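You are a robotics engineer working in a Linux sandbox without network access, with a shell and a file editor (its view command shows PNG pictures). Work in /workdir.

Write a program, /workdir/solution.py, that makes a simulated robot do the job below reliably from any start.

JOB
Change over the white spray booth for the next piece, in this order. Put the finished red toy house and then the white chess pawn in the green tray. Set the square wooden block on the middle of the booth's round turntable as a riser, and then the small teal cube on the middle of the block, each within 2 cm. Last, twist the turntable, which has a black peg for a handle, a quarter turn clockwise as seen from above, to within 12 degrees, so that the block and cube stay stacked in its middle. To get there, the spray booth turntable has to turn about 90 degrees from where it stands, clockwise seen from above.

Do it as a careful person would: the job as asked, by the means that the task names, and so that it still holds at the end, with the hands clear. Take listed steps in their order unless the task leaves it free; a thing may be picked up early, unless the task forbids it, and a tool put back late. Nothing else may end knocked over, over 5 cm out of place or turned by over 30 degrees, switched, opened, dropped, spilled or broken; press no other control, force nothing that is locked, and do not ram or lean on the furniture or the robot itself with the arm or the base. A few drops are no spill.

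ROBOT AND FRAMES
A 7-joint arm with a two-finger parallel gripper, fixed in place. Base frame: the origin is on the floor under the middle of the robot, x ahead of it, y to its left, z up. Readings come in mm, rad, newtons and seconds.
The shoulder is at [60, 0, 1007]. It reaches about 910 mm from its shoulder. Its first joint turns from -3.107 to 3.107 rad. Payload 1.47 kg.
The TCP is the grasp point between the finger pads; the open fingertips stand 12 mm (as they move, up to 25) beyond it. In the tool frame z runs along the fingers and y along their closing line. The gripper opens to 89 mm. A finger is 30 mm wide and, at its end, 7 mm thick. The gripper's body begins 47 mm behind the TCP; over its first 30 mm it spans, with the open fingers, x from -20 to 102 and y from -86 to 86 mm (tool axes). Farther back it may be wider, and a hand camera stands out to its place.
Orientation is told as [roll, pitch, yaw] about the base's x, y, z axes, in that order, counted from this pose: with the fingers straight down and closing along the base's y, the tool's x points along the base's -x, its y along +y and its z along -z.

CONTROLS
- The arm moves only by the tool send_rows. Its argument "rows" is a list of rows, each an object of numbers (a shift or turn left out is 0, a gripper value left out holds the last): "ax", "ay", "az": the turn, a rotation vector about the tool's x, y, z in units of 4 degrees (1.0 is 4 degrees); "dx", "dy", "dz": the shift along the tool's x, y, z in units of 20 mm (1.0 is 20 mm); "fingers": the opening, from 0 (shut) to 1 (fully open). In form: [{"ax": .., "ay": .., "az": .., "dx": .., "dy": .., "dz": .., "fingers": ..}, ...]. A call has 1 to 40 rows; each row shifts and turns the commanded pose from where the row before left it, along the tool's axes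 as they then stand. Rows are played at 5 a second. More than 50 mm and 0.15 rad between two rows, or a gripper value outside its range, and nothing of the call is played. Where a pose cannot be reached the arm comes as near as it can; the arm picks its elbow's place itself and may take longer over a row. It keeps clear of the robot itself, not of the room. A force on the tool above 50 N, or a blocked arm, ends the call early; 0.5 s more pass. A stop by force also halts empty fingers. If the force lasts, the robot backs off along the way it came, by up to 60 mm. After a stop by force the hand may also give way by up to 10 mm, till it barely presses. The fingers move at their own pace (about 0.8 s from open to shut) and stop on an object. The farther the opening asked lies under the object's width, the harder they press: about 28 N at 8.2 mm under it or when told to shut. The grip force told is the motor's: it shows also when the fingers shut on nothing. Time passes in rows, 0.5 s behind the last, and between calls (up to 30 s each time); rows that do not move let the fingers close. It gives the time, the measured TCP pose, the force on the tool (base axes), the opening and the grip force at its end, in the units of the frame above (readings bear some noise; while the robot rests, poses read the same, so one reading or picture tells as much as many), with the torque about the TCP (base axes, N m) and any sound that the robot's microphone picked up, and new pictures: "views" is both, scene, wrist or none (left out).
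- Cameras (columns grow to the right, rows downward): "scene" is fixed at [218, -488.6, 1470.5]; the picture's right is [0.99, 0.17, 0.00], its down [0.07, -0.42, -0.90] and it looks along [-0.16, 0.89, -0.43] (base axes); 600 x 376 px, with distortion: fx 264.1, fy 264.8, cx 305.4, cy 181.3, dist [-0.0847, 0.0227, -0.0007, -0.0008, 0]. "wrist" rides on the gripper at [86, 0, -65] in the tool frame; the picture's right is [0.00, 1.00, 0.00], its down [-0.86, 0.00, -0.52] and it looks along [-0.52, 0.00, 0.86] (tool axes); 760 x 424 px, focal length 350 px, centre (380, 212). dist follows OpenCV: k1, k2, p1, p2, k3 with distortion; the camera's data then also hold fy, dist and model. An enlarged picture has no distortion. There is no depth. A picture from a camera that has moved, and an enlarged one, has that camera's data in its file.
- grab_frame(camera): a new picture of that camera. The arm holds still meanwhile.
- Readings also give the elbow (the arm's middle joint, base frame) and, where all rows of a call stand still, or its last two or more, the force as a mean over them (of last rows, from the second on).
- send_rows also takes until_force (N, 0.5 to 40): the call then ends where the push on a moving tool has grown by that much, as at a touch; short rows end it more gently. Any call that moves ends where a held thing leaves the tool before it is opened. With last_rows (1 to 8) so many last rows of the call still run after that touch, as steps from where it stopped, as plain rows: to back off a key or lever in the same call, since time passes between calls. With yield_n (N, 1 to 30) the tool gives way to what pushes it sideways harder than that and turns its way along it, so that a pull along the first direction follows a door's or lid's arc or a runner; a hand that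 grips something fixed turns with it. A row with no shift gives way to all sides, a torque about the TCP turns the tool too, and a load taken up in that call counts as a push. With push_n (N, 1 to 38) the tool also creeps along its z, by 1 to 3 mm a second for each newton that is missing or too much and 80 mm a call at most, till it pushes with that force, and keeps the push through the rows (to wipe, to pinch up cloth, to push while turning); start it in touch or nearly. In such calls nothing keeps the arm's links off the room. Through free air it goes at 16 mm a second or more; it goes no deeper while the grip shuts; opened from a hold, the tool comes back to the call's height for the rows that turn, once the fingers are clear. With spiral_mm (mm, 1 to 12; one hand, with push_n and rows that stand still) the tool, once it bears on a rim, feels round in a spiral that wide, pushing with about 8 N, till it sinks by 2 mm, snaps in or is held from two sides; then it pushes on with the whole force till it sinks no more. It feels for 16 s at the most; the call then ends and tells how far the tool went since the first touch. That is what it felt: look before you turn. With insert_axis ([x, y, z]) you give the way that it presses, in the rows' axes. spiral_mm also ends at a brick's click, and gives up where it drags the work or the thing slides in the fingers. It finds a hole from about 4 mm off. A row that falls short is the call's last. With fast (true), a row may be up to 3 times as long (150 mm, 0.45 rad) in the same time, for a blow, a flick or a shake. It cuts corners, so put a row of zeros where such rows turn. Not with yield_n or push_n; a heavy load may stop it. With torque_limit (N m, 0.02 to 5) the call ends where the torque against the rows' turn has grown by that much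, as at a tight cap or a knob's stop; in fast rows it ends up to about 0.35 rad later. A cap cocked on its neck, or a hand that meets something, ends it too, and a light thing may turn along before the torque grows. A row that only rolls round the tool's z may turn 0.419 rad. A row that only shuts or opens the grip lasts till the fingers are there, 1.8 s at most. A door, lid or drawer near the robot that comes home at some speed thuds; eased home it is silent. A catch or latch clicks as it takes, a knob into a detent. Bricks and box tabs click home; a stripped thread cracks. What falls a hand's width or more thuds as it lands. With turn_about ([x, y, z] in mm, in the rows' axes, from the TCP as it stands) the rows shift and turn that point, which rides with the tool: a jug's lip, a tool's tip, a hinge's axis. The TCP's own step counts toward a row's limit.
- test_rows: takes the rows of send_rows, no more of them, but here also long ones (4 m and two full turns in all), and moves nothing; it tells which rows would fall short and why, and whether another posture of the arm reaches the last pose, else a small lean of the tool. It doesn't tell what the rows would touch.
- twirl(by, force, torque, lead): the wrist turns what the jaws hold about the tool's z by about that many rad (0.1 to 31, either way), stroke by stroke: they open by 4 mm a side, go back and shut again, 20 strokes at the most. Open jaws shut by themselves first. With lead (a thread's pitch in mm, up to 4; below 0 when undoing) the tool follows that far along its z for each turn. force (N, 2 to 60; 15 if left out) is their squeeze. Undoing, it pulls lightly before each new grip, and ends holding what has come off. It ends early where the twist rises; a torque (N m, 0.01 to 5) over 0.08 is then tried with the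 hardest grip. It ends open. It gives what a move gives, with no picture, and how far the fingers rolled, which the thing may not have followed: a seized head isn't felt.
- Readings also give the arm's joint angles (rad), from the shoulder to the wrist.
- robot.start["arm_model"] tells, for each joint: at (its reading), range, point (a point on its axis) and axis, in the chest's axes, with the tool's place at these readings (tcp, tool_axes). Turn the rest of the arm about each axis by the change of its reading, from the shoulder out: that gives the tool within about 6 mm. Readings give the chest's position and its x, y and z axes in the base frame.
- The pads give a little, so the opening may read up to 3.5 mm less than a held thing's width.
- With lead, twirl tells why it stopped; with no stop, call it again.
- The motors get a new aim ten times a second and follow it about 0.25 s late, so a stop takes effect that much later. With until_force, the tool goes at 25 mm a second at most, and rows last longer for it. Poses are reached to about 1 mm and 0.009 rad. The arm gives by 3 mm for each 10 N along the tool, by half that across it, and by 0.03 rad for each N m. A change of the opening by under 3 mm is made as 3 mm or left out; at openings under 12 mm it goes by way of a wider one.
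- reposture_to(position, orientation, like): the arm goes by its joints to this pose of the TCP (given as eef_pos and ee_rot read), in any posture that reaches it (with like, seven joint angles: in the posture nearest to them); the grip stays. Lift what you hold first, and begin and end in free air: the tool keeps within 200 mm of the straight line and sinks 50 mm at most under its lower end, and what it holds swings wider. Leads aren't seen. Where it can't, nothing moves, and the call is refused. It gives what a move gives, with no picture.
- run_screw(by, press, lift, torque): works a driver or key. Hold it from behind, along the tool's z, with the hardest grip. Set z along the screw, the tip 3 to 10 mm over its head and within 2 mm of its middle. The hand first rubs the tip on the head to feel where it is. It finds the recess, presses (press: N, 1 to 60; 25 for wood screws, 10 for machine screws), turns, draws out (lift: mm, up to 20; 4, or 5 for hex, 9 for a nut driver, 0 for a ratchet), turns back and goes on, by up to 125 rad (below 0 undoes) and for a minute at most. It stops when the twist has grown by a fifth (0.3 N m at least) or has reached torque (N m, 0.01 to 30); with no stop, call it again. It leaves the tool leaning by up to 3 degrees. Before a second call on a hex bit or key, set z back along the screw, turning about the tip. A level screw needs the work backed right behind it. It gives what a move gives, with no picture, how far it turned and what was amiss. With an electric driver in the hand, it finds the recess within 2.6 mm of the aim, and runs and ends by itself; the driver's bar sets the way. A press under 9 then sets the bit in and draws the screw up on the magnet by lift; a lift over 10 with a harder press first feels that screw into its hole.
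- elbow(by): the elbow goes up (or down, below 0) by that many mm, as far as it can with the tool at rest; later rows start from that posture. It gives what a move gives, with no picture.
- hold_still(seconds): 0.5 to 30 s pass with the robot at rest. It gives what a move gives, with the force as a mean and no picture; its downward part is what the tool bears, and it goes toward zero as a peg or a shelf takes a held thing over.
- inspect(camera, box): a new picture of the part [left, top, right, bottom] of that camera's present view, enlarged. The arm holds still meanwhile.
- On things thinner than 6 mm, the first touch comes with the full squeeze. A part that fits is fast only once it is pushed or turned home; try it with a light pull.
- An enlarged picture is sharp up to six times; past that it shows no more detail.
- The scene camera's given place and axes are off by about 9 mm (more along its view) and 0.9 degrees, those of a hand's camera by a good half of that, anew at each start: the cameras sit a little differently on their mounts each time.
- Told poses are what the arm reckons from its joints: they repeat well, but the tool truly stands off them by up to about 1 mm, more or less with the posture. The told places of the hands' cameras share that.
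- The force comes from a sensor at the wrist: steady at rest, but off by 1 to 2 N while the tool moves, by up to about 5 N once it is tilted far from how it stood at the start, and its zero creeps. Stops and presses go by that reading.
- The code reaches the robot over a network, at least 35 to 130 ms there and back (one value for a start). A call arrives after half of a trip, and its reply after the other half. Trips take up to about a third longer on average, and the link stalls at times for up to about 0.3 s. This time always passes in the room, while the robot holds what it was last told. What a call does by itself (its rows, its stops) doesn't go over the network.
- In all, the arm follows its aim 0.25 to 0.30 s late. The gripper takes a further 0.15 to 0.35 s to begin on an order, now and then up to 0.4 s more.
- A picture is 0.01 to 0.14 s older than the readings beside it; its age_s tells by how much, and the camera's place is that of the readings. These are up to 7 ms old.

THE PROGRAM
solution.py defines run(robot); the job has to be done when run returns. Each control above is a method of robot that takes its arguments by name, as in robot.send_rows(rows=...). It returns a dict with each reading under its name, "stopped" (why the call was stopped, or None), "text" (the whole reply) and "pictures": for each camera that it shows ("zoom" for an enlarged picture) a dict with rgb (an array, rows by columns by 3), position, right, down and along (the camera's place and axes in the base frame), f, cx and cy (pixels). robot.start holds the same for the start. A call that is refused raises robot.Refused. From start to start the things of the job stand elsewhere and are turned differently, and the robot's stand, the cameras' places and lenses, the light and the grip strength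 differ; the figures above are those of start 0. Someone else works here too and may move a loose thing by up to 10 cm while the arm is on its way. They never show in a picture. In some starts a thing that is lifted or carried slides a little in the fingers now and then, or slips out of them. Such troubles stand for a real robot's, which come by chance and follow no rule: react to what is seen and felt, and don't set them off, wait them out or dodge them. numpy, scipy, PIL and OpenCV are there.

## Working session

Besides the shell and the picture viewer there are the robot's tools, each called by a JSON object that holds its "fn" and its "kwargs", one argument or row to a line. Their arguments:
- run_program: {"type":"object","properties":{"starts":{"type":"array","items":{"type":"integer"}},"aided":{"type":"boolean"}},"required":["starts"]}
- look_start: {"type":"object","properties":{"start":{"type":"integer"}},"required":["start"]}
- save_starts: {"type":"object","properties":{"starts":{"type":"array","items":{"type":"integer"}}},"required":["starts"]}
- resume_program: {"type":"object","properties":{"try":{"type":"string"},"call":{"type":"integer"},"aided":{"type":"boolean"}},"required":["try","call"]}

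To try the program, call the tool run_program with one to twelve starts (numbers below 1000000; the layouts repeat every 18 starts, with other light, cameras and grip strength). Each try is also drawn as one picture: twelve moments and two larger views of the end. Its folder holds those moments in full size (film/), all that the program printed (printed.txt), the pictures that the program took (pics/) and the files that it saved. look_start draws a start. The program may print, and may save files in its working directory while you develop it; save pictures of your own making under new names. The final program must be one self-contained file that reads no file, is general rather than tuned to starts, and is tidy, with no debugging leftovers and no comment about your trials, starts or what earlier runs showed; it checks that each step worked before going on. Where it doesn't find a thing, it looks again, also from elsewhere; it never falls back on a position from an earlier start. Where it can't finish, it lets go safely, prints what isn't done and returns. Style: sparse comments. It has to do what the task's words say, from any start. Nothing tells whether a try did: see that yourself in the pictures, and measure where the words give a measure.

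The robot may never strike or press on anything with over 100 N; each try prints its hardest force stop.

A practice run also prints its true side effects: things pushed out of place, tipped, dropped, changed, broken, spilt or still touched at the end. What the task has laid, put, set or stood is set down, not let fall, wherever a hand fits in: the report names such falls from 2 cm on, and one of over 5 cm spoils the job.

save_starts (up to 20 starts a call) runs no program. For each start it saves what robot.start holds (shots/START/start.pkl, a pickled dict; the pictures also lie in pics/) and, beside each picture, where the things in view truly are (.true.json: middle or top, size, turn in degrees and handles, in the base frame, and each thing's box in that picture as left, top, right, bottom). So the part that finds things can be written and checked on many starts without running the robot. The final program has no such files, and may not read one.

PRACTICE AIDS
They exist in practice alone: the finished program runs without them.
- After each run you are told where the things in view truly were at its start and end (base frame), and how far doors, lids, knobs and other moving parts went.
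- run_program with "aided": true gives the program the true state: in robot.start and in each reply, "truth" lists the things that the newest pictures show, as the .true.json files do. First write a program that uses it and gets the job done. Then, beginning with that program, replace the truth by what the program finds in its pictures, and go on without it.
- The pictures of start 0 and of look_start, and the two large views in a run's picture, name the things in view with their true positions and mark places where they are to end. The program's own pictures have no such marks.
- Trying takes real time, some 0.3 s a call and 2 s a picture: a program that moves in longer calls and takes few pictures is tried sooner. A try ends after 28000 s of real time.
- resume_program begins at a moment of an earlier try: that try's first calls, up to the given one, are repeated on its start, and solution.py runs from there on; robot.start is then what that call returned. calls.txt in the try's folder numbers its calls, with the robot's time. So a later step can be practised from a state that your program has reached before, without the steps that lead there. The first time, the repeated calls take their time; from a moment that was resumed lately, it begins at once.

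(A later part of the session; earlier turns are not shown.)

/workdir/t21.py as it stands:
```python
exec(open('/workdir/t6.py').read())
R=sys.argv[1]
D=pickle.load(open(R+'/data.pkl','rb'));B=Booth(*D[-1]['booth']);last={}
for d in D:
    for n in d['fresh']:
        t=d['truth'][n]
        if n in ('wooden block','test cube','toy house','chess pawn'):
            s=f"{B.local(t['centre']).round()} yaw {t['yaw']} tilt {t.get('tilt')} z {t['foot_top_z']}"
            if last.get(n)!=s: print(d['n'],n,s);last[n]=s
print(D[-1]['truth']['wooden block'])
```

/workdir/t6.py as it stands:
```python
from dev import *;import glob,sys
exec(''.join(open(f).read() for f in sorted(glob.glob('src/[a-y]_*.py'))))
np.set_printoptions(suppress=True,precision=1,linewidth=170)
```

{"fn": "run_program", "kwargs": {
  "starts": [27,28,30,31,33,36],
  "aided": true
}}

```text
start 27: the program ran to its end; ended at 294 s after 157 calls; force stops 0; side effects: none; picture: runs/029_start27/film.png
truly, at the start (base frame, mm): toy house middle [591.0, 320.0, 952.0], turned -76.0 degrees; green tray middle [331.0, 600.0, 917.0], turned 75.0 degrees; chess pawn middle [526.0, 92.0, 925.0], turned -166.0 degrees; wooden block middle [413.0, 327.0, 915.0], turned -123.0 degrees; spray booth turntable top top [644.0, 360.0, 930.0], turned -45.0 degrees; test cube middle [391.0, 244.0, 912.0], turned -142.0 degrees; spray booth turntable middle [644.0, 360.0, 923.0], turned to -0.0 degrees (shut 0.0, open 360.0)
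truly, at the end (base frame, mm): toy house middle [341.0, 637.0, 926.0], turned -81.0 degrees; green tray middle [331.0, 600.0, 917.0], turned 75.0 degrees; chess pawn middle [322.0, 560.0, 929.0], turned -154.0 degrees; wooden block middle [640.0, 359.0, 945.0], turned 152.0 degrees; spray booth turntable top top [644.0, 360.0, 930.0], turned -133.0 degrees; test cube middle [639.0, 358.0, 972.0], turned 63.0 degrees; spray booth turntable middle [643.0, 360.0, 923.0], turned to -88.4 degrees (shut 0.0, open 360.0); primed drawer middle [451.0, 379.0, 719.0], slid to 0.0 (shut 0.0, open 380.0)
truly, parts that move: spray booth turntable turns from 0 (shut) to 360 (open) degrees: -0 at the start, -88.4 to -0 on the way, -88.4 at the end; primed drawer slides from 0 (shut) to 380 (open) mm: 0 at the start, 0 to 0 on the way, 0 at the end; spray booth fan switch turns from 0 (shut) to 50 (open) degrees: -0 at the start, -0 to -0 on the way, -0 at the end; primer sprayer trigger turns from 0 (shut) to 20 (open) degrees: -0 at the start, -0 to -0 on the way, -0 at the end; moulds drawer slides from 0 (shut) to 380 (open) mm: 0 at the start, 0 to 0 on the way, 0 at the end

calls 157 pics 28 cpu 51 mem 352

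start 28: the program ran to its end; ended at 251 s after 142 calls; force stops 0; side effects: none; picture: runs/029_start28/film.png
truly, at the start (base frame, mm): toy house middle [590.0, 284.0, 952.0], turned -171.0 degrees; green tray middle [342.0, 527.0, 917.0], turned 63.0 degrees; chess pawn middle [443.0, 257.0, 925.0], turned 179.0 degrees; wooden block middle [327.0, 257.0, 915.0], turned -79.0 degrees; spray booth turntable top top [644.0, 290.0, 930.0], turned -45.0 degrees; test cube middle [378.0, 165.0, 912.0], turned 128.0 degrees; spray booth turntable middle [644.0, 289.0, 923.0], turned to 0.0 degrees (shut 0.0, open 360.0); spray booth fan switch middle [674.0, 9.0, 1327.0], turned to -0.0 degrees (shut 0.0, open 50.0); primer sprayer trigger middle [749.0, -42.0, 1066.0], turned to -0.0 degrees (shut 0.0, open 20.0)
truly, at the end (base frame, mm): toy house middle [360.0, 559.0, 926.0], turned -175.0 degrees; green tray middle [342.0, 527.0, 917.0], turned 63.0 degrees; chess pawn middle [323.0, 487.0, 929.0], turned -176.0 degrees; wooden block middle [642.0, 288.0, 945.0], turned -123.0 degrees; spray booth turntable top top [644.0, 290.0, 930.0], turned -135.0 degrees; test cube middle [641.0, 287.0, 972.0], turned 147.0 degrees; spray booth turntable middle [643.0, 289.0, 923.0], turned to -89.5 degrees (shut 0.0, open 360.0); hand brush middle [71.0, 778.0, 939.0], turned 50.0 degrees; primed drawer middle [451.0, 309.0, 719.0], slid to 0.0 (shut 0.0, open 380.0)
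truly, parts that move: spray booth turntable turns from 0 (shut) to 360 (open) degrees: 0 at the start, -89.5 to 0 on the way, -89.5 at the end; spray booth fan switch turns from 0 (shut) to 50 (open) degrees: -0 at the start, -0 to -0 on the way, -0 at the end; primer sprayer trigger turns from 0 (shut) to 20 (open) degrees: -0 at the start, -0 to -0 on the way, -0 at the end; primed drawer slides from 0 (shut) to 380 (open) mm: 0 at the start, 0 to 0 on the way, 0 at the end; moulds drawer slides from 0 (shut) to 380 (open) mm: 0 at the start, 0 to 0 on the way, 0 at the end

calls 142 pics 21 cpu 29 mem 266

start 30: the program ran to its end; ended at 287 s after 160 calls; force stops 0; side effects: none; picture: runs/029_start30/film.png
truly, at the start (base frame, mm): toy house middle [760.0, 122.0, 952.0], turned -161.0 degrees; green tray middle [511.0, 534.0, 917.0], turned -66.0 degrees; chess pawn middle [461.0, -72.0, 925.0], turned 63.0 degrees; wooden block middle [431.0, 303.0, 915.0], turned 31.0 degrees; spray booth turntable top top [710.0, 150.0, 930.0], turned -90.0 degrees; test cube middle [460.0, 204.0, 912.0], turned 141.0 degrees; spray booth turntable middle [710.0, 149.0, 923.0], turned to -0.0 degrees (shut 0.0, open 360.0); spray booth fan switch middle [533.0, -70.0, 1327.0], turned to -0.0 degrees (shut 0.0, open 50.0); primer sprayer trigger middle [576.0, -201.0, 1066.0], turned to -0.0 degrees (shut 0.0, open 20.0); primer sprayer middle [576.0, -231.0, 1006.0], turned -90.0 degrees
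truly, at the end (base frame, mm): toy house middle [528.0, 498.0, 926.0], turned -165.0 degrees; green tray middle [511.0, 534.0, 917.0], turned -66.0 degrees; chess pawn middle [494.0, 570.0, 929.0], turned 62.0 degrees; wooden block middle [707.0, 150.0, 945.0], turned -136.0 degrees; spray booth turntable top top [710.0, 150.0, 930.0], turned -179.0 degrees; test cube middle [707.0, 149.0, 972.0], turned 44.0 degrees; spray booth turntable middle [709.0, 150.0, 923.0], turned to -89.1 degrees (shut 0.0, open 360.0); primed drawer middle [587.0, 299.0, 719.0], slid to 0.0 (shut 0.0, open 380.0)
truly, parts that move: spray booth turntable turns from 0 (shut) to 360 (open) degrees: -0 at the start, -89.1 to 0.2 on the way, -89.1 at the end; spray booth fan switch turns from 0 (shut) to 50 (open) degrees: -0 at the start, -0 to -0 on the way, -0 at the end; primer sprayer trigger turns from 0 (shut) to 20 (open) degrees: -0 at the start, -0 to -0 on the way, -0 at the end; primed drawer slides from 0 (shut) to 380 (open) mm: 0 at the start, 0 to 0 on the way, 0 at the end; moulds drawer slides from 0 (shut) to 380 (open) mm: 0 at the start, 0 to 0 on the way, 0 at the end
 pick the pawn was missed
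calls 160 pics 27 cpu 36 mem 323

start 31: the program ran to its end; ended at 242 s after 132 calls; force stops 0; side effects: none; picture: runs/029_start31/film.png
truly, at the start (base frame, mm): toy house middle [608.0, 205.0, 952.0], turned 180.0 degrees; green tray middle [473.0, 534.0, 917.0], turned -92.0 degrees; chess pawn middle [460.0, -81.0, 925.0], turned 63.0 degrees; wooden block middle [401.0, 361.0, 915.0], turned -116.0 degrees; spray booth turntable top top [660.0, 150.0, 930.0], turned -90.0 degrees; test cube middle [414.0, 233.0, 912.0], turned 39.0 degrees; spray booth turntable middle [660.0, 149.0, 923.0], turned to 0.0 degrees (shut 0.0, open 360.0)
truly, at the end (base frame, mm): toy house middle [472.0, 574.0, 926.0], turned -138.0 degrees; green tray middle [473.0, 534.0, 917.0], turned -92.0 degrees; chess pawn middle [470.0, 495.0, 929.0], turned 126.0 degrees; wooden block middle [663.0, 152.0, 945.0], turned -136.0 degrees; spray booth turntable top top [660.0, 150.0, 930.0], turned -180.0 degrees; test cube middle [663.0, 153.0, 972.0], turned 44.0 degrees; spray booth turntable middle [659.0, 150.0, 923.0], turned to -89.8 degrees (shut 0.0, open 360.0); primed drawer middle [537.0, 299.0, 719.0], slid to 0.0 (shut 0.0, open 380.0)
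truly, parts that move: spray booth turntable turns from 0 (shut) to 360 (open) degrees: 0 at the start, -89.9 to 0.1 on the way, -89.8 at the end; spray booth fan switch turns from 0 (shut) to 50 (open) degrees: -0 at the start, -0 to -0 on the way, -0 at the end; primer sprayer trigger turns from 0 (shut) to 20 (open) degrees: -0 at the start, -0 to -0 on the way, -0 at the end; primed drawer slides from 0 (shut) to 380 (open) mm: 0 at the start, 0 to 0 on the way, 0 at the end; moulds drawer slides from 0 (shut) to 380 (open) mm: 0 at the start, 0 to 0 on the way, 0 at the end

calls 132 pics 21 cpu 31 mem 274

start 33: the program ran to its end; ended at 298 s after 161 calls; force stops 0; side effects: none; picture: runs/029_start33/film.png
truly, at the start (base frame, mm): toy house middle [539.0, 242.0, 952.0], turned 50.0 degrees; green tray middle [243.0, 508.0, 917.0], turned 50.0 degrees; chess pawn middle [530.0, 91.0, 925.0], turned 102.0 degrees; wooden block middle [264.0, 258.0, 915.0], turned -70.0 degrees; spray booth turntable top top [573.0, 290.0, 930.0], turned -45.0 degrees; test cube middle [285.0, 169.0, 912.0], turned 57.0 degrees; spray booth turntable middle [574.0, 289.0, 923.0], turned to 0.0 degrees (shut 0.0, open 360.0); spray booth fan switch middle [603.0, 9.0, 1327.0], turned to -0.0 degrees (shut 0.0, open 50.0); primer sprayer trigger middle [672.0, -36.0, 1066.0], turned to -0.0 degrees (shut 0.0, open 20.0); primer sprayer middle [693.0, -57.0, 1006.0], turned -45.0 degrees
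truly, at the end (base frame, mm): toy house middle [279.0, 555.0, 926.0], turned 4.0 degrees; green tray middle [243.0, 508.0, 917.0], turned 50.0 degrees; chess pawn middle [217.0, 476.0, 929.0], turned 152.0 degrees; wooden block middle [573.0, 292.0, 945.0], turned 147.0 degrees; spray booth turntable top top [573.0, 290.0, 930.0], turned -136.0 degrees; test cube middle [573.0, 293.0, 972.0], turned 57.0 degrees; spray booth turntable middle [572.0, 289.0, 923.0], turned to -91.2 degrees (shut 0.0, open 360.0); primed drawer middle [380.0, 309.0, 719.0], slid to 0.0 (shut 0.0, open 380.0)
truly, parts that move: spray booth turntable turns from 0 (shut) to 360 (open) degrees: 0 at the start, -91.2 to 0.7 on the way, -91.2 at the end; spray booth fan switch turns from 0 (shut) to 50 (open) degrees: -0 at the start, -0 to -0 on the way, -0 at the end; primer sprayer trigger turns from 0 (shut) to 20 (open) degrees: -0 at the start, -0 to -0 on the way, -0 at the end; primed drawer slides from 0 (shut) to 380 (open) mm: 0 at the start, 0 to 0 on the way, 0 at the end; moulds drawer slides from 0 (shut) to 380 (open) mm: 0 at the start, 0 to 0 on the way, 0 at the end
 place things have moved;  pick the pawn was missed
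calls 161 pics 25 cpu 40 mem 245

start 36: the program ran to its end; ended at 268 s after 148 calls; force stops 0; side effects: none; picture: runs/029_start36/film.png
truly, at the start (base frame, mm): toy house middle [619.0, 312.0, 952.0], turned -70.0 degrees; green tray middle [227.0, 513.0, 917.0], turned -42.0 degrees; chess pawn middle [396.0, 202.0, 925.0], turned 64.0 degrees; wooden block middle [218.0, 296.0, 915.0], turned -174.0 degrees; spray booth turntable top top [573.0, 290.0, 930.0], turned -45.0 degrees; test cube middle [276.0, 185.0, 912.0], turned 125.0 degrees; spray booth turntable middle [574.0, 289.0, 923.0], turned to -0.0 degrees (shut 0.0, open 360.0); spray booth fan switch middle [603.0, 9.0, 1327.0], turned to -0.0 degrees (shut 0.0, open 50.0); primer sprayer trigger middle [689.0, -53.0, 1066.0], turned to -0.0 degrees (shut 0.0, open 20.0); primer sprayer middle [710.0, -74.0, 1006.0], turned -45.0 degrees
truly, at the end (base frame, mm): toy house middle [204.0, 528.0, 926.0], turned -53.0 degrees; green tray middle [227.0, 513.0, 917.0], turned -42.0 degrees; chess pawn middle [241.0, 470.0, 929.0], turned 100.0 degrees; wooden block middle [577.0, 294.0, 945.0], turned 59.0 degrees; spray booth turntable top top [573.0, 290.0, 930.0], turned -136.0 degrees; test cube middle [577.0, 295.0, 972.0], turned -31.0 degrees; spray booth turntable middle [572.0, 289.0, 923.0], turned to -90.9 degrees (shut 0.0, open 360.0); primed drawer middle [380.0, 309.0, 719.0], slid to 0.0 (shut 0.0, open 380.0); hand brush middle [0.0, 778.0, 939.0], turned 50.0 degrees
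truly, parts that move: spray booth turntable turns from 0 (shut) to 360 (open) degrees: -0 at the start, -90.9 to 0.1 on the way, -90.9 at the end; spray booth fan switch turns from 0 (shut) to 50 (open) degrees: -0 at the start, -0 to -0 on the way, -0 at the end; primer sprayer trigger turns from 0 (shut) to 20 (open) degrees: -0 at the start, -0 to -0 on the way, -0 at the end; primed drawer slides from 0 (shut) to 380 (open) mm: 0 at the start, 0 to 0 on the way, 0 at the end; moulds drawer slides from 0 (shut) to 380 (open) mm: 0 at the start, 0 to 0 on the way, 0 at the end

calls 148 pics 26 cpu 39 mem 310
```

```bash
cd /workdir && for s in 30 33; do echo == $s; grep -n -B22 -A14 "was missed" runs/029_start$s/log.txt | cut -c1-260; done
```

```text
== 30
53-   #48 send_rows n=1 {} t=86.5 z=935.8 w=46.0 F=[-1.1, 1.3, 0.3] q=[0.78, 0.44, 0.12, 1.72, -0.75, 0.59, 1.18] 
54-   #49 send_rows n=7 {} t=88.5 z=998.1 w=46.0 F=[-1.1, 1.2, 0.4] q=[0.77, 0.38, 0.16, 1.65, -0.65, 0.71, 1.06] 
55-   #50 send_rows n=1 {} t=90.6 z=997.7 w=88.9 F=[-1.0, 1.4, 0.3] q=[0.77, 0.38, 0.16, 1.66, -0.66, 0.71, 1.06] 
56-  pic11 0.5s | tray 1.00/0.6 [-196  387  900] e[ 2.  -2.1] 0 | house 0.99 [-178  351  903] e[ 2.5 -2.2] -1
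57-PICK pawn
58-  grip [-253. -218.  947.] h-0 t25 w20 o46 cost 0.00 0.4s
59-  go [-253. -218. 1009.] h-0 t25
60-   #53 reposture_to n=0 {} t=94.5 z=1005.5 w=88.9 F=[-0.8, 1.3, 0.4] q=[0.74, -0.17, 0.14, 2.28, -0.66, 0.7, 1.26] 
61-   #54 reposture_to n=0 {} t=96.1 z=1015.1 w=88.9 F=[-0.1, 1.5, 0.2] q=[0.26, -0.49, 0.06, 2.5, -0.18, 0.77, 0.52] 
62-   #55 reposture_to n=0 {} t=97.9 z=1009.0 w=88.9 F=[-0.4, 0.8, 0.2] q=[-0.2, -0.56, -0.01, 2.58, 0.13, 0.69, -0.3] 
63-  pic12 0.7s | pawn 0.88 [-249 -218  900] e[-0.3 -1.2]
64-   #58 send_rows n=1 {} t=101.2 z=1009.1 w=46.4 F=[-0.4, 0.8, 0.1] q=[-0.2, -0.56, -0.01, 2.58, 0.13, 0.69, -0.3] 
65-   #59 send_rows n=14 {'until_force': 7} t=104.7 z=945.9 w=46.4 F=[-0.4, 0.9, 0.3] q=[-0.18, -0.47, -0.03, 2.71, 0.16, 0.47, -0.34] 
66-   #60 send_rows n=1 {} t=106.5 z=946.0 w=0.0 F=[-0.5, 1.0, 0.2] q=[-0.18, -0.47, -0.03, 2.71, 0.16, 0.47, -0.34] 
67-   #61 send_rows n=1 {} t=107.9 z=946.0 w=46.0 F=[-0.4, 0.8, 0.2] q=[-0.18, -0.47, -0.03, 2.71, 0.16, 0.47, -0.34] 
68-   #62 send_rows n=7 {} t=109.9 z=1008.2 w=46.0 F=[-0.6, 0.9, -0.1] q=[-0.19, -0.56, -0.03, 2.58, 0.13, 0.69, -0.3] 
69-   #63 send_rows n=1 {} t=111.3 z=1008.4 w=88.9 F=[-0.3, 0.8, 0.0] q=[-0.19, -0.56, -0.03, 2.59, 0.13, 0.69, -0.3] 
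70-  pic13 0.8s | pawn 1.00 [-227 -279  900] e[-0.3 -0.8]
71-FIND pawn
72-  go [-314. -223. 1047.] h-33 t30
73-   #66 reposture_to n=0 {} t=115.1 z=1047.8 w=88.9 F=[-0.5, 0.4, 0.1] q=[-0.12, -0.86, 0.01, 2.68, -0.28, 0.86, 0.59] 
74-  pic14 0.7s | pawn 0.98 [-227 -279  900] e[-0.2 -0.6]
75:!! SETBACK pick the pawn was missed
76-PICK pawn
77-  grip [-237. -282.  943.] h15 t50 w20 o46 cost 0.25 0.2s
78-  go [-237. -282. 1005.] h15 t50
79-   #69 reposture_to n=0 {} t=120.4 z=1005.3 w=88.9 F=[-1.6, 1.5, 0.6] q=[-0.44, -0.48, -0.04, 2.64, 1.15, 0.59, -1.61] 
80-  pic15 0.7s | pawn 0.96 [-226 -279  900] e[ 0.7 -0.3]
81-   #72 send_rows n=1 {} t=123.6 z=1005.4 w=46.0 F=[-1.5, 1.6, 0.4] q=[-0.44, -0.48, -0.04, 2.64, 1.15, 0.59, -1.61] 
82-   #73 send_rows n=14 {'until_force': 7} t=127.0 z=942.5 w=46.0 F=[-1.6, 1.1, 0.7] q=[-0.37, -0.34, -0.08, 2.67, 1.42, 0.51, -1.92] 
83-   #74 send_rows n=1 {} t=129.0 z=942.6 w=19.6 F=[-1.5, 1.1, 0.8] q=[-0.37, -0.34, -0.08, 2.67, 1.42, 0.51, -1.92] 
84-PLACE pawn
85-  go [-223.  421. 1008.] h14 t50
86-   #75 send_rows n=6 {} t=131.7 z=989.7 w=19.6 F=[-1.1, 1.0, 0.5] q=[-0.37, -0.5, 0.14, 2.69, 1.13, 0.43, -1.4] 
87-   #76 send_rows n=5 {} t=133.3 z=991.6 w=19.6 F=[-1.1, 1.3, 0.6] q=[-0.42, -0.52, 0.43, 2.68, 0.99, 0.37, -1.0] 
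88-   #77 reposture_to n=0 {} t=134.6 z=990.5 w=19.6 F=[-1.1, 1.2, 0.3] q=[-0.0, -0.49, 0.01, 2.73, 0.57, 0.23, -0.7] 
89-   #78 send_rows n=5 {} t=136.2 z=992.6 w=19.6 F=[-0.9, 0.8, 0.3] q=[-0.16, -0.44, 0.33, 2.63, 0.41, 0.31, -0.32] 
== 33
56-   #47 send_rows n=1 {} t=90.0 z=935.9 w=45.6 F=[0.4, -0.6, -0.2] q=[1.21, 0.36, 0.22, 1.78, -0.81, 1.03, 1.78] 
57-   #48 send_rows n=8 {} t=92.3 z=998.2 w=45.6 F=[0.3, -0.9, -0.4] q=[1.27, 0.29, 0.21, 1.76, -0.94, 1.16, 1.84] 
58-   #49 send_rows n=1 {} t=93.7 z=998.1 w=88.9 F=[0.3, -1.1, -0.5] q=[1.27, 0.29, 0.21, 1.75, -0.94, 1.16, 1.84] 
59-  pic9 2.1s | house 1.00 [-21 392 903] e[ 0.1 -0.4] 0
60-PICK pawn
61-  grip [-173. -109.  946.] h-60 t30 w20 o46 cost 0.03 0.5s
62-  go [-173. -109. 1008.] h-60 t30
63-   #52 reposture_to n=0 {} t=99.7 z=1013.6 w=88.9 F=[0.5, -0.6, -0.4] q=[1.42, -0.51, 0.2, 2.56, -0.8, 1.06, 1.77] 
64-   #53 reposture_to n=0 {} t=101.5 z=1051.4 w=88.9 F=[0.1, -0.2, 0.0] q=[0.82, -0.8, 0.07, 2.64, -0.43, 0.88, 0.93] 
65-   #54 reposture_to n=0 {} t=102.9 z=1007.4 w=88.9 F=[-0.4, -0.4, -0.4] q=[0.27, -0.29, 0.01, 2.39, -0.44, 0.64, 0.84] 
66-  pic10 0.7s | peg 0.98 [  2 -91 930] e[2.1 1.8] | pawn 1.00 [-170 -114  900] e[ 0.6 -0.6]
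67-   #57 send_rows n=1 {} t=107.2 z=1007.9 w=46.4 F=[0.0, -0.3, -0.3] q=[0.26, -0.29, 0.01, 2.39, -0.44, 0.63, 0.84] 
68-   #58 send_rows n=14 {'until_force': 7} t=110.7 z=946.6 w=46.4 F=[-0.1, -0.5, 0.0] q=[0.21, -0.2, 0.04, 2.48, -0.57, 0.46, 0.97] 
69-   #59 send_rows n=1 {} t=112.3 z=946.7 w=0.0 F=[0.0, -0.5, -0.2] q=[0.21, -0.2, 0.04, 2.49, -0.57, 0.45, 0.98] 
70-   #60 send_rows n=1 {} t=114.0 z=946.7 w=45.6 F=[-0.2, -0.2, -0.3] q=[0.21, -0.2, 0.04, 2.49, -0.57, 0.45, 0.98] 
71-   #61 send_rows n=7 {} t=116.0 z=1008.7 w=45.6 F=[0.0, -0.3, -0.2] q=[0.26, -0.3, 0.02, 2.4, -0.44, 0.63, 0.84] 
72-   #62 send_rows n=1 {} t=118.0 z=1008.4 w=88.9 F=[0.1, -0.2, -0.2] q=[0.26, -0.3, 0.02, 2.4, -0.44, 0.63, 0.84] 
73-  pic11 0.8s | peg 0.98 [  2 -91 930] e[2.1 1.8]
74-FIND pawn
75-  go [-251.  -21. 1028.] h-49 t40
76-   #65 reposture_to n=0 {} t=121.7 z=1027.8 w=88.9 F=[0.3, -0.7, 0.0] q=[0.37, -0.87, 0.02, 2.82, -0.5, 0.61, 0.78] 
77-  pic12 0.9s | pawn 1.00 [-206  -34  900] e[1.  0.2]
78:!! SETBACK pick the pawn was missed
79-PICK pawn
80-  grip [-211.  -31.  947.] h-30 t25 w20 o46 cost 0.00 0.6s
81-  go [-211.  -31. 1009.] h-30 t25
82-   #68 reposture_to n=0 {} t=126.0 z=1008.3 w=88.9 F=[-0.2, -0.5, 0.2] q=[0.31, -0.56, 0.01, 2.6, -0.04, 0.68, 0.08] 
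83-  pic13 0.9s | pawn 0.87 [-206  -33  900] e[0.4 0.8]
84-   #71 send_rows n=1 {} t=129.5 z=1008.2 w=46.0 F=[-0.1, -0.4, 0.3] q=[0.31, -0.57, 0.0, 2.6, -0.04, 0.67, 0.08] 
85-   #72 send_rows n=14 {'until_force': 7} t=133.0 z=946.6 w=46.0 F=[0.1, -0.4, 0.2] q=[0.3, -0.48, 0.01, 2.72, -0.04, 0.46, 0.09] 
86-   #73 send_rows n=1 {} t=134.4 z=947.0 w=18.7 F=[0.1, -0.3, 0.5] q=[0.31, -0.48, 0.0, 2.72, -0.04, 0.46, 0.08] 
87-PLACE pawn
88-  go [-126.  378. 1012.] h19 t28
89-   #74 send_rows n=13 {} t=138.6 z=990.4 w=18.7 F=[0.1, -0.4, -0.3] q=[0.52, -0.7, 0.21, 2.74, 0.05, 0.59, 0.18] 
90-   #75 reposture_to n=0 {} t=139.7 z=992.1 w=18.7 F=[0.2, -0.4, 0.0] q=[0.73, -0.68, -0.0, 2.74, -0.2, 0.61, 0.36] 
91-   #76 send_rows n=11 {} t=142.5 z=999.8 w=18.7 F=[0.3, -0.4, 0.7] q=[0.99, -0.83, 0.2, 2.8, -0.05, 0.66, 0.4] 
92-   #77 reposture_to n=0 {} t=143.6 z=999.3 w=18.7 F=[0.1, -0.3, 0.0] q=[1.16, -0.8, 0.04, 2.79, -0.26, 0.69, 0.56] 
```

```bash
cd /workdir && export OMP_NUM_THREADS=1 OPENBLAS_NUM_THREADS=1; for s in 30 33; do echo == $s; python3 t21.py runs/029_start$s | grep -i pawn | cut -c1-200; done; ls runs/029_start30 runs/029_start30/pics | head -60
```

```text
== 30
1 chess pawn [-249. -217.  925.] yaw 63.0 tilt 0 z [900.0, 951.0]
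13 chess pawn [-227. -278.  925.] yaw 63.0 tilt 0 z [900.0, 951.0]
16 chess pawn [-215.  425.  991.] yaw 62.0 tilt 0 z [965.0, 1016.0]
17 chess pawn [-215.  425.  929.] yaw 62.0 tilt 0 z [904.0, 955.0]
== 33
1 chess pawn [-170. -114.  925.] yaw 102.0 tilt 0 z [900.0, 951.0]
11 chess pawn [-207.  -34.  925.] yaw 103.0 tilt 0 z [900.0, 951.0]
14 chess pawn [-120.  381.  990.] yaw 152.0 tilt 2 z [964.0, 1017.0]
15 chess pawn [-121.  380.  929.] yaw 152.0 tilt 0 z [904.0, 955.0]
runs/029_start30:
calls.pkl
calls.txt
data.pkl
film
film.png
log.txt
pics
printed.txt
solution.py

runs/029_start30/pics:
000_scene.json
000_scene.png
000_wrist.json
000_wrist.png
006_wrist.json
006_wrist.png
010_wrist.json
010_wrist.png
014_wrist.json
014_wrist.png
018_wrist.json
018_wrist.png
022_wrist.json
022_wrist.png
028_wrist.json
028_wrist.png
034_wrist.json
034_wrist.png
038_wrist.json
038_wrist.png
044_wrist.json
044_wrist.png
057_wrist.json
057_wrist.png
066_wrist.json
066_wrist.png
072_wrist.json
072_wrist.png
082_wrist.json
082_wrist.png
086_wrist.json
086_wrist.png
090_wrist.json
090_wrist.png
110_wrist.json
110_wrist.png
119_wrist.json
119_wrist.png
125_wrist.json
125_wrist.png
138_wrist.json
138_wrist.png
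141_wrist.json
141_wrist.png
149_wrist.json
149_wrist.png
159_wrist.json
159_wrist.png
```

```bash
cd /workdir && for d in runs/02[4-9]_*; do echo "$d $(grep -h '^!! SETBACK' $d/log.txt 2>/dev/null | sed 's/!! SETBACK //' | tr '\n' ';' | cut -c1-170)"; done
```

```text
runs/024_start11 
runs/025_start0 go the pawn slipped out;go the pawn slipped out;pick the pawn was missed;pick the pawn was missed;pick the pawn was missed;go the way was not free;pick the pawn was misse
runs/025_start15 go the block slipped out;go the cube slipped out;
runs/025_start5 
runs/025_start6 
runs/026_start0 go the pawn slipped out;
runs/026_start11 place things have moved;go the house slipped out;
runs/026_start15 go the pawn slipped out;pick the cube was missed;
runs/026_start16 
runs/027_start11 go the house slipped out;go the house slipped out;
runs/027_start14 
runs/027_start17 
runs/027_start18 go the way was not free;
runs/027_start19 
runs/027_start20 
runs/027_start21 
runs/027_start22 go the house slipped out;
runs/027_start23 
runs/027_start24 
runs/027_start25 
runs/027_start26 
runs/028_start14 
runs/028_start17 
runs/028_start19 
runs/028_start21 go the house slipped out;
runs/028_start24 
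runs/029_start27 
runs/029_start28 
runs/029_start30 pick the pawn was missed;
runs/029_start31 
runs/029_start33 place things have moved;pick the pawn was missed;
runs/029_start36 
```

```bash
cd /workdir && cat src/[a-y]_*.py > /tmp/final.py && awk 'length > 100 {print FILENAME": "FNR": "length}' src/*.py; python3 -m pyflakes /tmp/final.py 2>&1 | head; python3 - <<'E'
import ast,re,collections
s=open('/tmp/final.py').read();t=ast.parse(s)
names=set()
for n in ast.walk(t):
    if isinstance(n,(ast.FunctionDef,ast.ClassDef)): names.add(n.name)
    if isinstance(n,ast.Name) and isinstance(n.ctx,ast.Store): names.add(n.id)
    if isinstance(n,ast.Attribute) and isinstance(n.ctx,ast.Store): names.add(n.attr)
    if isinstance(n,ast.arg): names.add(n.arg)
for n in sorted(names):
    if len(re.findall(r'\b'+n+r'\b',s))<2: print('once:',n)
E
```

```text
src/b_view.py: 180: 102
src/d_plan.py: 35: 101
src/d_plan.py: 78: 103
src/d_plan.py: 79: 108
src/d_plan.py: 86: 103
src/d_plan.py: 91: 106
src/d_plan.py: 92: 103
src/d_plan.py: 105: 101
src/d_plan.py: 112: 105
src/e_planner.py: 175: 102
src/e_planner.py: 203: 106
src/f_job.py: 48: 101
src/f_job.py: 172: 102
src/f_job.py: 494: 102
python3.13: No module named pyflakes
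once: on_plane
once: run
```

```bash
cd /workdir && rm -rf src_v3 && cp -r src src_v3 && python3 - <<'E'
import ast
s=open('/tmp/final.py').read();t=ast.parse(s)
defs=set();loads=set()
for n in ast.walk(t):
    if isinstance(n,(ast.FunctionDef,ast.ClassDef)): defs.add(n.name)
    if isinstance(n,ast.Name): (defs if isinstance(n.ctx,ast.Store) else loads).add(n.id)
    if isinstance(n,ast.Attribute): (defs if isinstance(n.ctx,ast.Store) else loads).add(n.attr)
print('never loaded:',sorted(defs-loads))
for f in ast.walk(t):
    if isinstance(f,ast.FunctionDef):
        st={n.id for n in ast.walk(f) if isinstance(n,ast.Name) and isinstance(n.ctx,ast.Store)}|{a.arg for a in f.args.args}
        ld={n.id for n in ast.walk(f) if isinstance(n,ast.Name) and isinstance(n.ctx,ast.Load)}
        u=st-ld-{'_','self'}
        if u: print(f.name,u)
E
cat fake.py | head -80; cat f2.py
```

```text
never loaded: ['_', '__init__', 'on_plane', 'run', 'scale']
# kinematic stand-in for planner stress tests
exec(open('/workdir/t6.py').read())
import time,collections
NM={'toy house':HOUSE,'chess pawn':PAWN,'wooden block':BLOCK,'test cube':CUBE,'green tray':TRAY}
LAY={}
def layout(s):
    T={}
    for k in range(s%18,72,18): T.update(load(k)[1])
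    return T
class Fake:
    class Refused(Exception): pass
    def __init__(s,start,scene):
        s.start=start;s.A=ArmModel(start);s.q=np.array([start['joint angles']]);s.w=OPEN;s.scene=scene;s.min=dict(q2=9,R=999,gap=999,q6=9,err=0,elb=0);s.rowsn=0;s.hops=0;s.refused=0;s.where={};s.carry={}
    def reply(s,stopped=None):
        t,R,P,_=s.A.forward(s.q)
        return {'eef_pos':t[0],'ee_rot':Rotation.from_matrix(R[0]@FINGERS_DOWN).as_euler('xyz'),'joint angles':s.q[0],'gripper_width':s.w,'stopped':stopped,'text':'every row is in reach'}
    def rec(s,err):
        fl,wa=furniture_boxes(s.scene.booth,0);B=s.A.balls(s.q);B[...,4]=0;B[...,5]=1000;g=ease(B,fl+wa)[0]*1000
        t,R,_,_=s.A.forward(s.q);hb=hand_balls(s.w)[0];hb[:,:3]=hb[:,:3]@R[0].T+t[0];hb[:,4]=0;hb[:,5]=1000;g=min(g,ease(hb[None],wa)[0]*1000+15)
        if s.job.hand.grip:
            th=s.job.hand.grip.thing_at(np.r_[t[0],bearing(R[0][:,1])+np.pi/2,0]);s.job.hand.grip
            s.carry.setdefault(th.kind.name[:2],[]).append(np.r_[s.scene.booth.local(th.position),th.position[2]-np.nan_to_num(s.job.scene.support(th.kind,th.position[None])[0],nan=0)])
        for k,v in (('q2',s.q[0,1]),('R',np.hypot(t[0,0]-60,t[0,1])),('gap',g),('q6',s.q[0,5]),('err',-err)):
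            if v<s.min[k]: s.min[k]=v;s.where[k]=s.phase
    def play(s,rows,rec=True):
        t,R,_,_=s.A.forward(s.q);p,R=t[0],R[0];worst=0
        for r in rows:
            if 'fingers' in r: s.w=r['fingers']*OPEN or s.gw;continue
            p=p+R@[r['dx'],r['dy'],r['dz']]*20;R=R@Rotation.from_rotvec(np.array([r['ax'],r['ay'],r['az']])*4*DEG).as_matrix()
            assert np.linalg.norm([r['dx'],r['dy'],r['dz']])<2.5 and np.linalg.norm([r['ax'],r['ay'],r['az']])*4*DEG<.15
            keep=tool_axes;globals()['tool_axes']=lambda *a:R[None]
            s.q,e=s.A.track(s.q,np.r_[p,0,0][None],4);globals()['tool_axes']=keep;s.q=np.clip(s.q,s.A.range[:,0],s.A.range[:,1]);worst=max(worst,e[0])
            if rec: s.rec(e[0]);s.rowsn+=1
        return worst
    def send_rows(s,rows,until_force=None):
        if until_force==4: s.play(rows[:len(rows)*16//30]);return s.reply('touch')
        s.play(rows);return s.reply()
    def reposture_to(s,position,orientation,like):
        Q=np.linspace(s.q[0],like,12);B=s.A.balls(Q)[:,4:7];P=s.A.forward(Q)[0]
        if np.hypot(B[...,0]+120,B[...,1]-170).min()<90 or P[:,2].min()<min(P[0,2],P[-1,2])-50: s.refused+=1;raise s.Refused('no way')
        for q in Q[1:]: s.q=q[None];s.rec(0)
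        s.hops+=1
        return s.reply()
    def hold_still(s,seconds): return s.reply()
def trial(seed):
    rng=np.random.default_rng(seed);s=seed%72;d,_=load(s);T=layout(s);c,a=booth(T);sc=Scene(Booth(*c,a));sc.doubt=0
    sc.things[TABLE]=Thing(TABLE,TABLE.rests[0],np.r_[c,920.]);sc.things[PEG]=Thing(PEG,PEG.rests[0],sc.booth.base(0,-90,930.))
    for n,k in NM.items(): t=T[n];sc.things[k]=Thing(k,k.rests[0],np.array([*t['centre'][:2],t['foot_top_z'][0]],float),t['yaw']*DEG)
    moved=''
    if seed>=18:
        k=[HOUSE,PAWN,BLOCK,CUBE,TRAY][rng.integers(5)];t=sc.things[k]
        for _ in range(200):
            n=Thing(k,t.rest,t.position+spin(rng.uniform(0,7))[:,0]*rng.uniform(30,100),rng.uniform(0,7) if k is not TRAY else t.yaw+rng.normal()*.2)
            P=np.vstack(n.parts());z=sc.support(TRAY if k is TRAY else k,P if k is not TRAY else n.position[None]+cuboid((-40,40),(-40,40),[0]))
            B=thing_balls(n);B[:,4]=3;B[:,5]=4
            if np.all(np.abs(z-t.position[2])<1) and ease(B[None],[b for b in sc.boxes([k])+furniture_boxes(sc.booth,0)[1]+furniture_boxes(sc.booth,0)[0] if b[7]>t.position[2]+1])[0]>0 and not (k is TRAY and any(n.covers(o.position,-45) for o in sc.things.values() if o is not t)):
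                sc.things[k]=n;moved=f"{k.name}{sc.booth.local(n.position)[:2].round()}";break
    F=Fake(d,sc);J=Job(F);F.job=J;F.phase='survey';log=[];truth=dict(sc.things)
    def observe(least=0):
        if J.lost>={TABLE}: J.scene.things.update(truth);J.scene.booth=sc.booth;J.scene.doubt=0;J.lost.clear()
        J.lost.clear();J.seen=set(J.scene.things);J.checked|=J.seen
    J.observe=observe
    take=J.take
    def mytake(kind,choose):
        F.phase='take '+kind.name
        def ch(t):
            g=choose(t)
            if g: F.gw=g.width;ch.g=g
            return g
        try: r=take(kind,ch)
        except Setback as e: log.append(f"[{kind.name}: {e}]");raise
        log.append(f"{kind.name[0:2]} h{(r.pose[3]-F.A.radial(r.pose))/DEG:.0f}t{r.pose[4]/DEG:.0f} {r.cost:.1f}");F.phase='after '+kind.name;return r
    J.take=mytake
    place=J.place
    def myplace():
        try: place()
        except Setback as e: log.append(f"[place: {e}]");raise
    J.place=myplace
    t0=time.process_time();ok='ok'
    try: J.work()
import sys;seeds=list(map(int,sys.argv[1:]));sys.argv=sys.argv[:1]
exec(open('fake.py').read().split("if __name__")[0])
from multiprocessing import Pool
with Pool(2) as p:
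    for f,l in p.imap(trial,seeds): print(l[:230])
```

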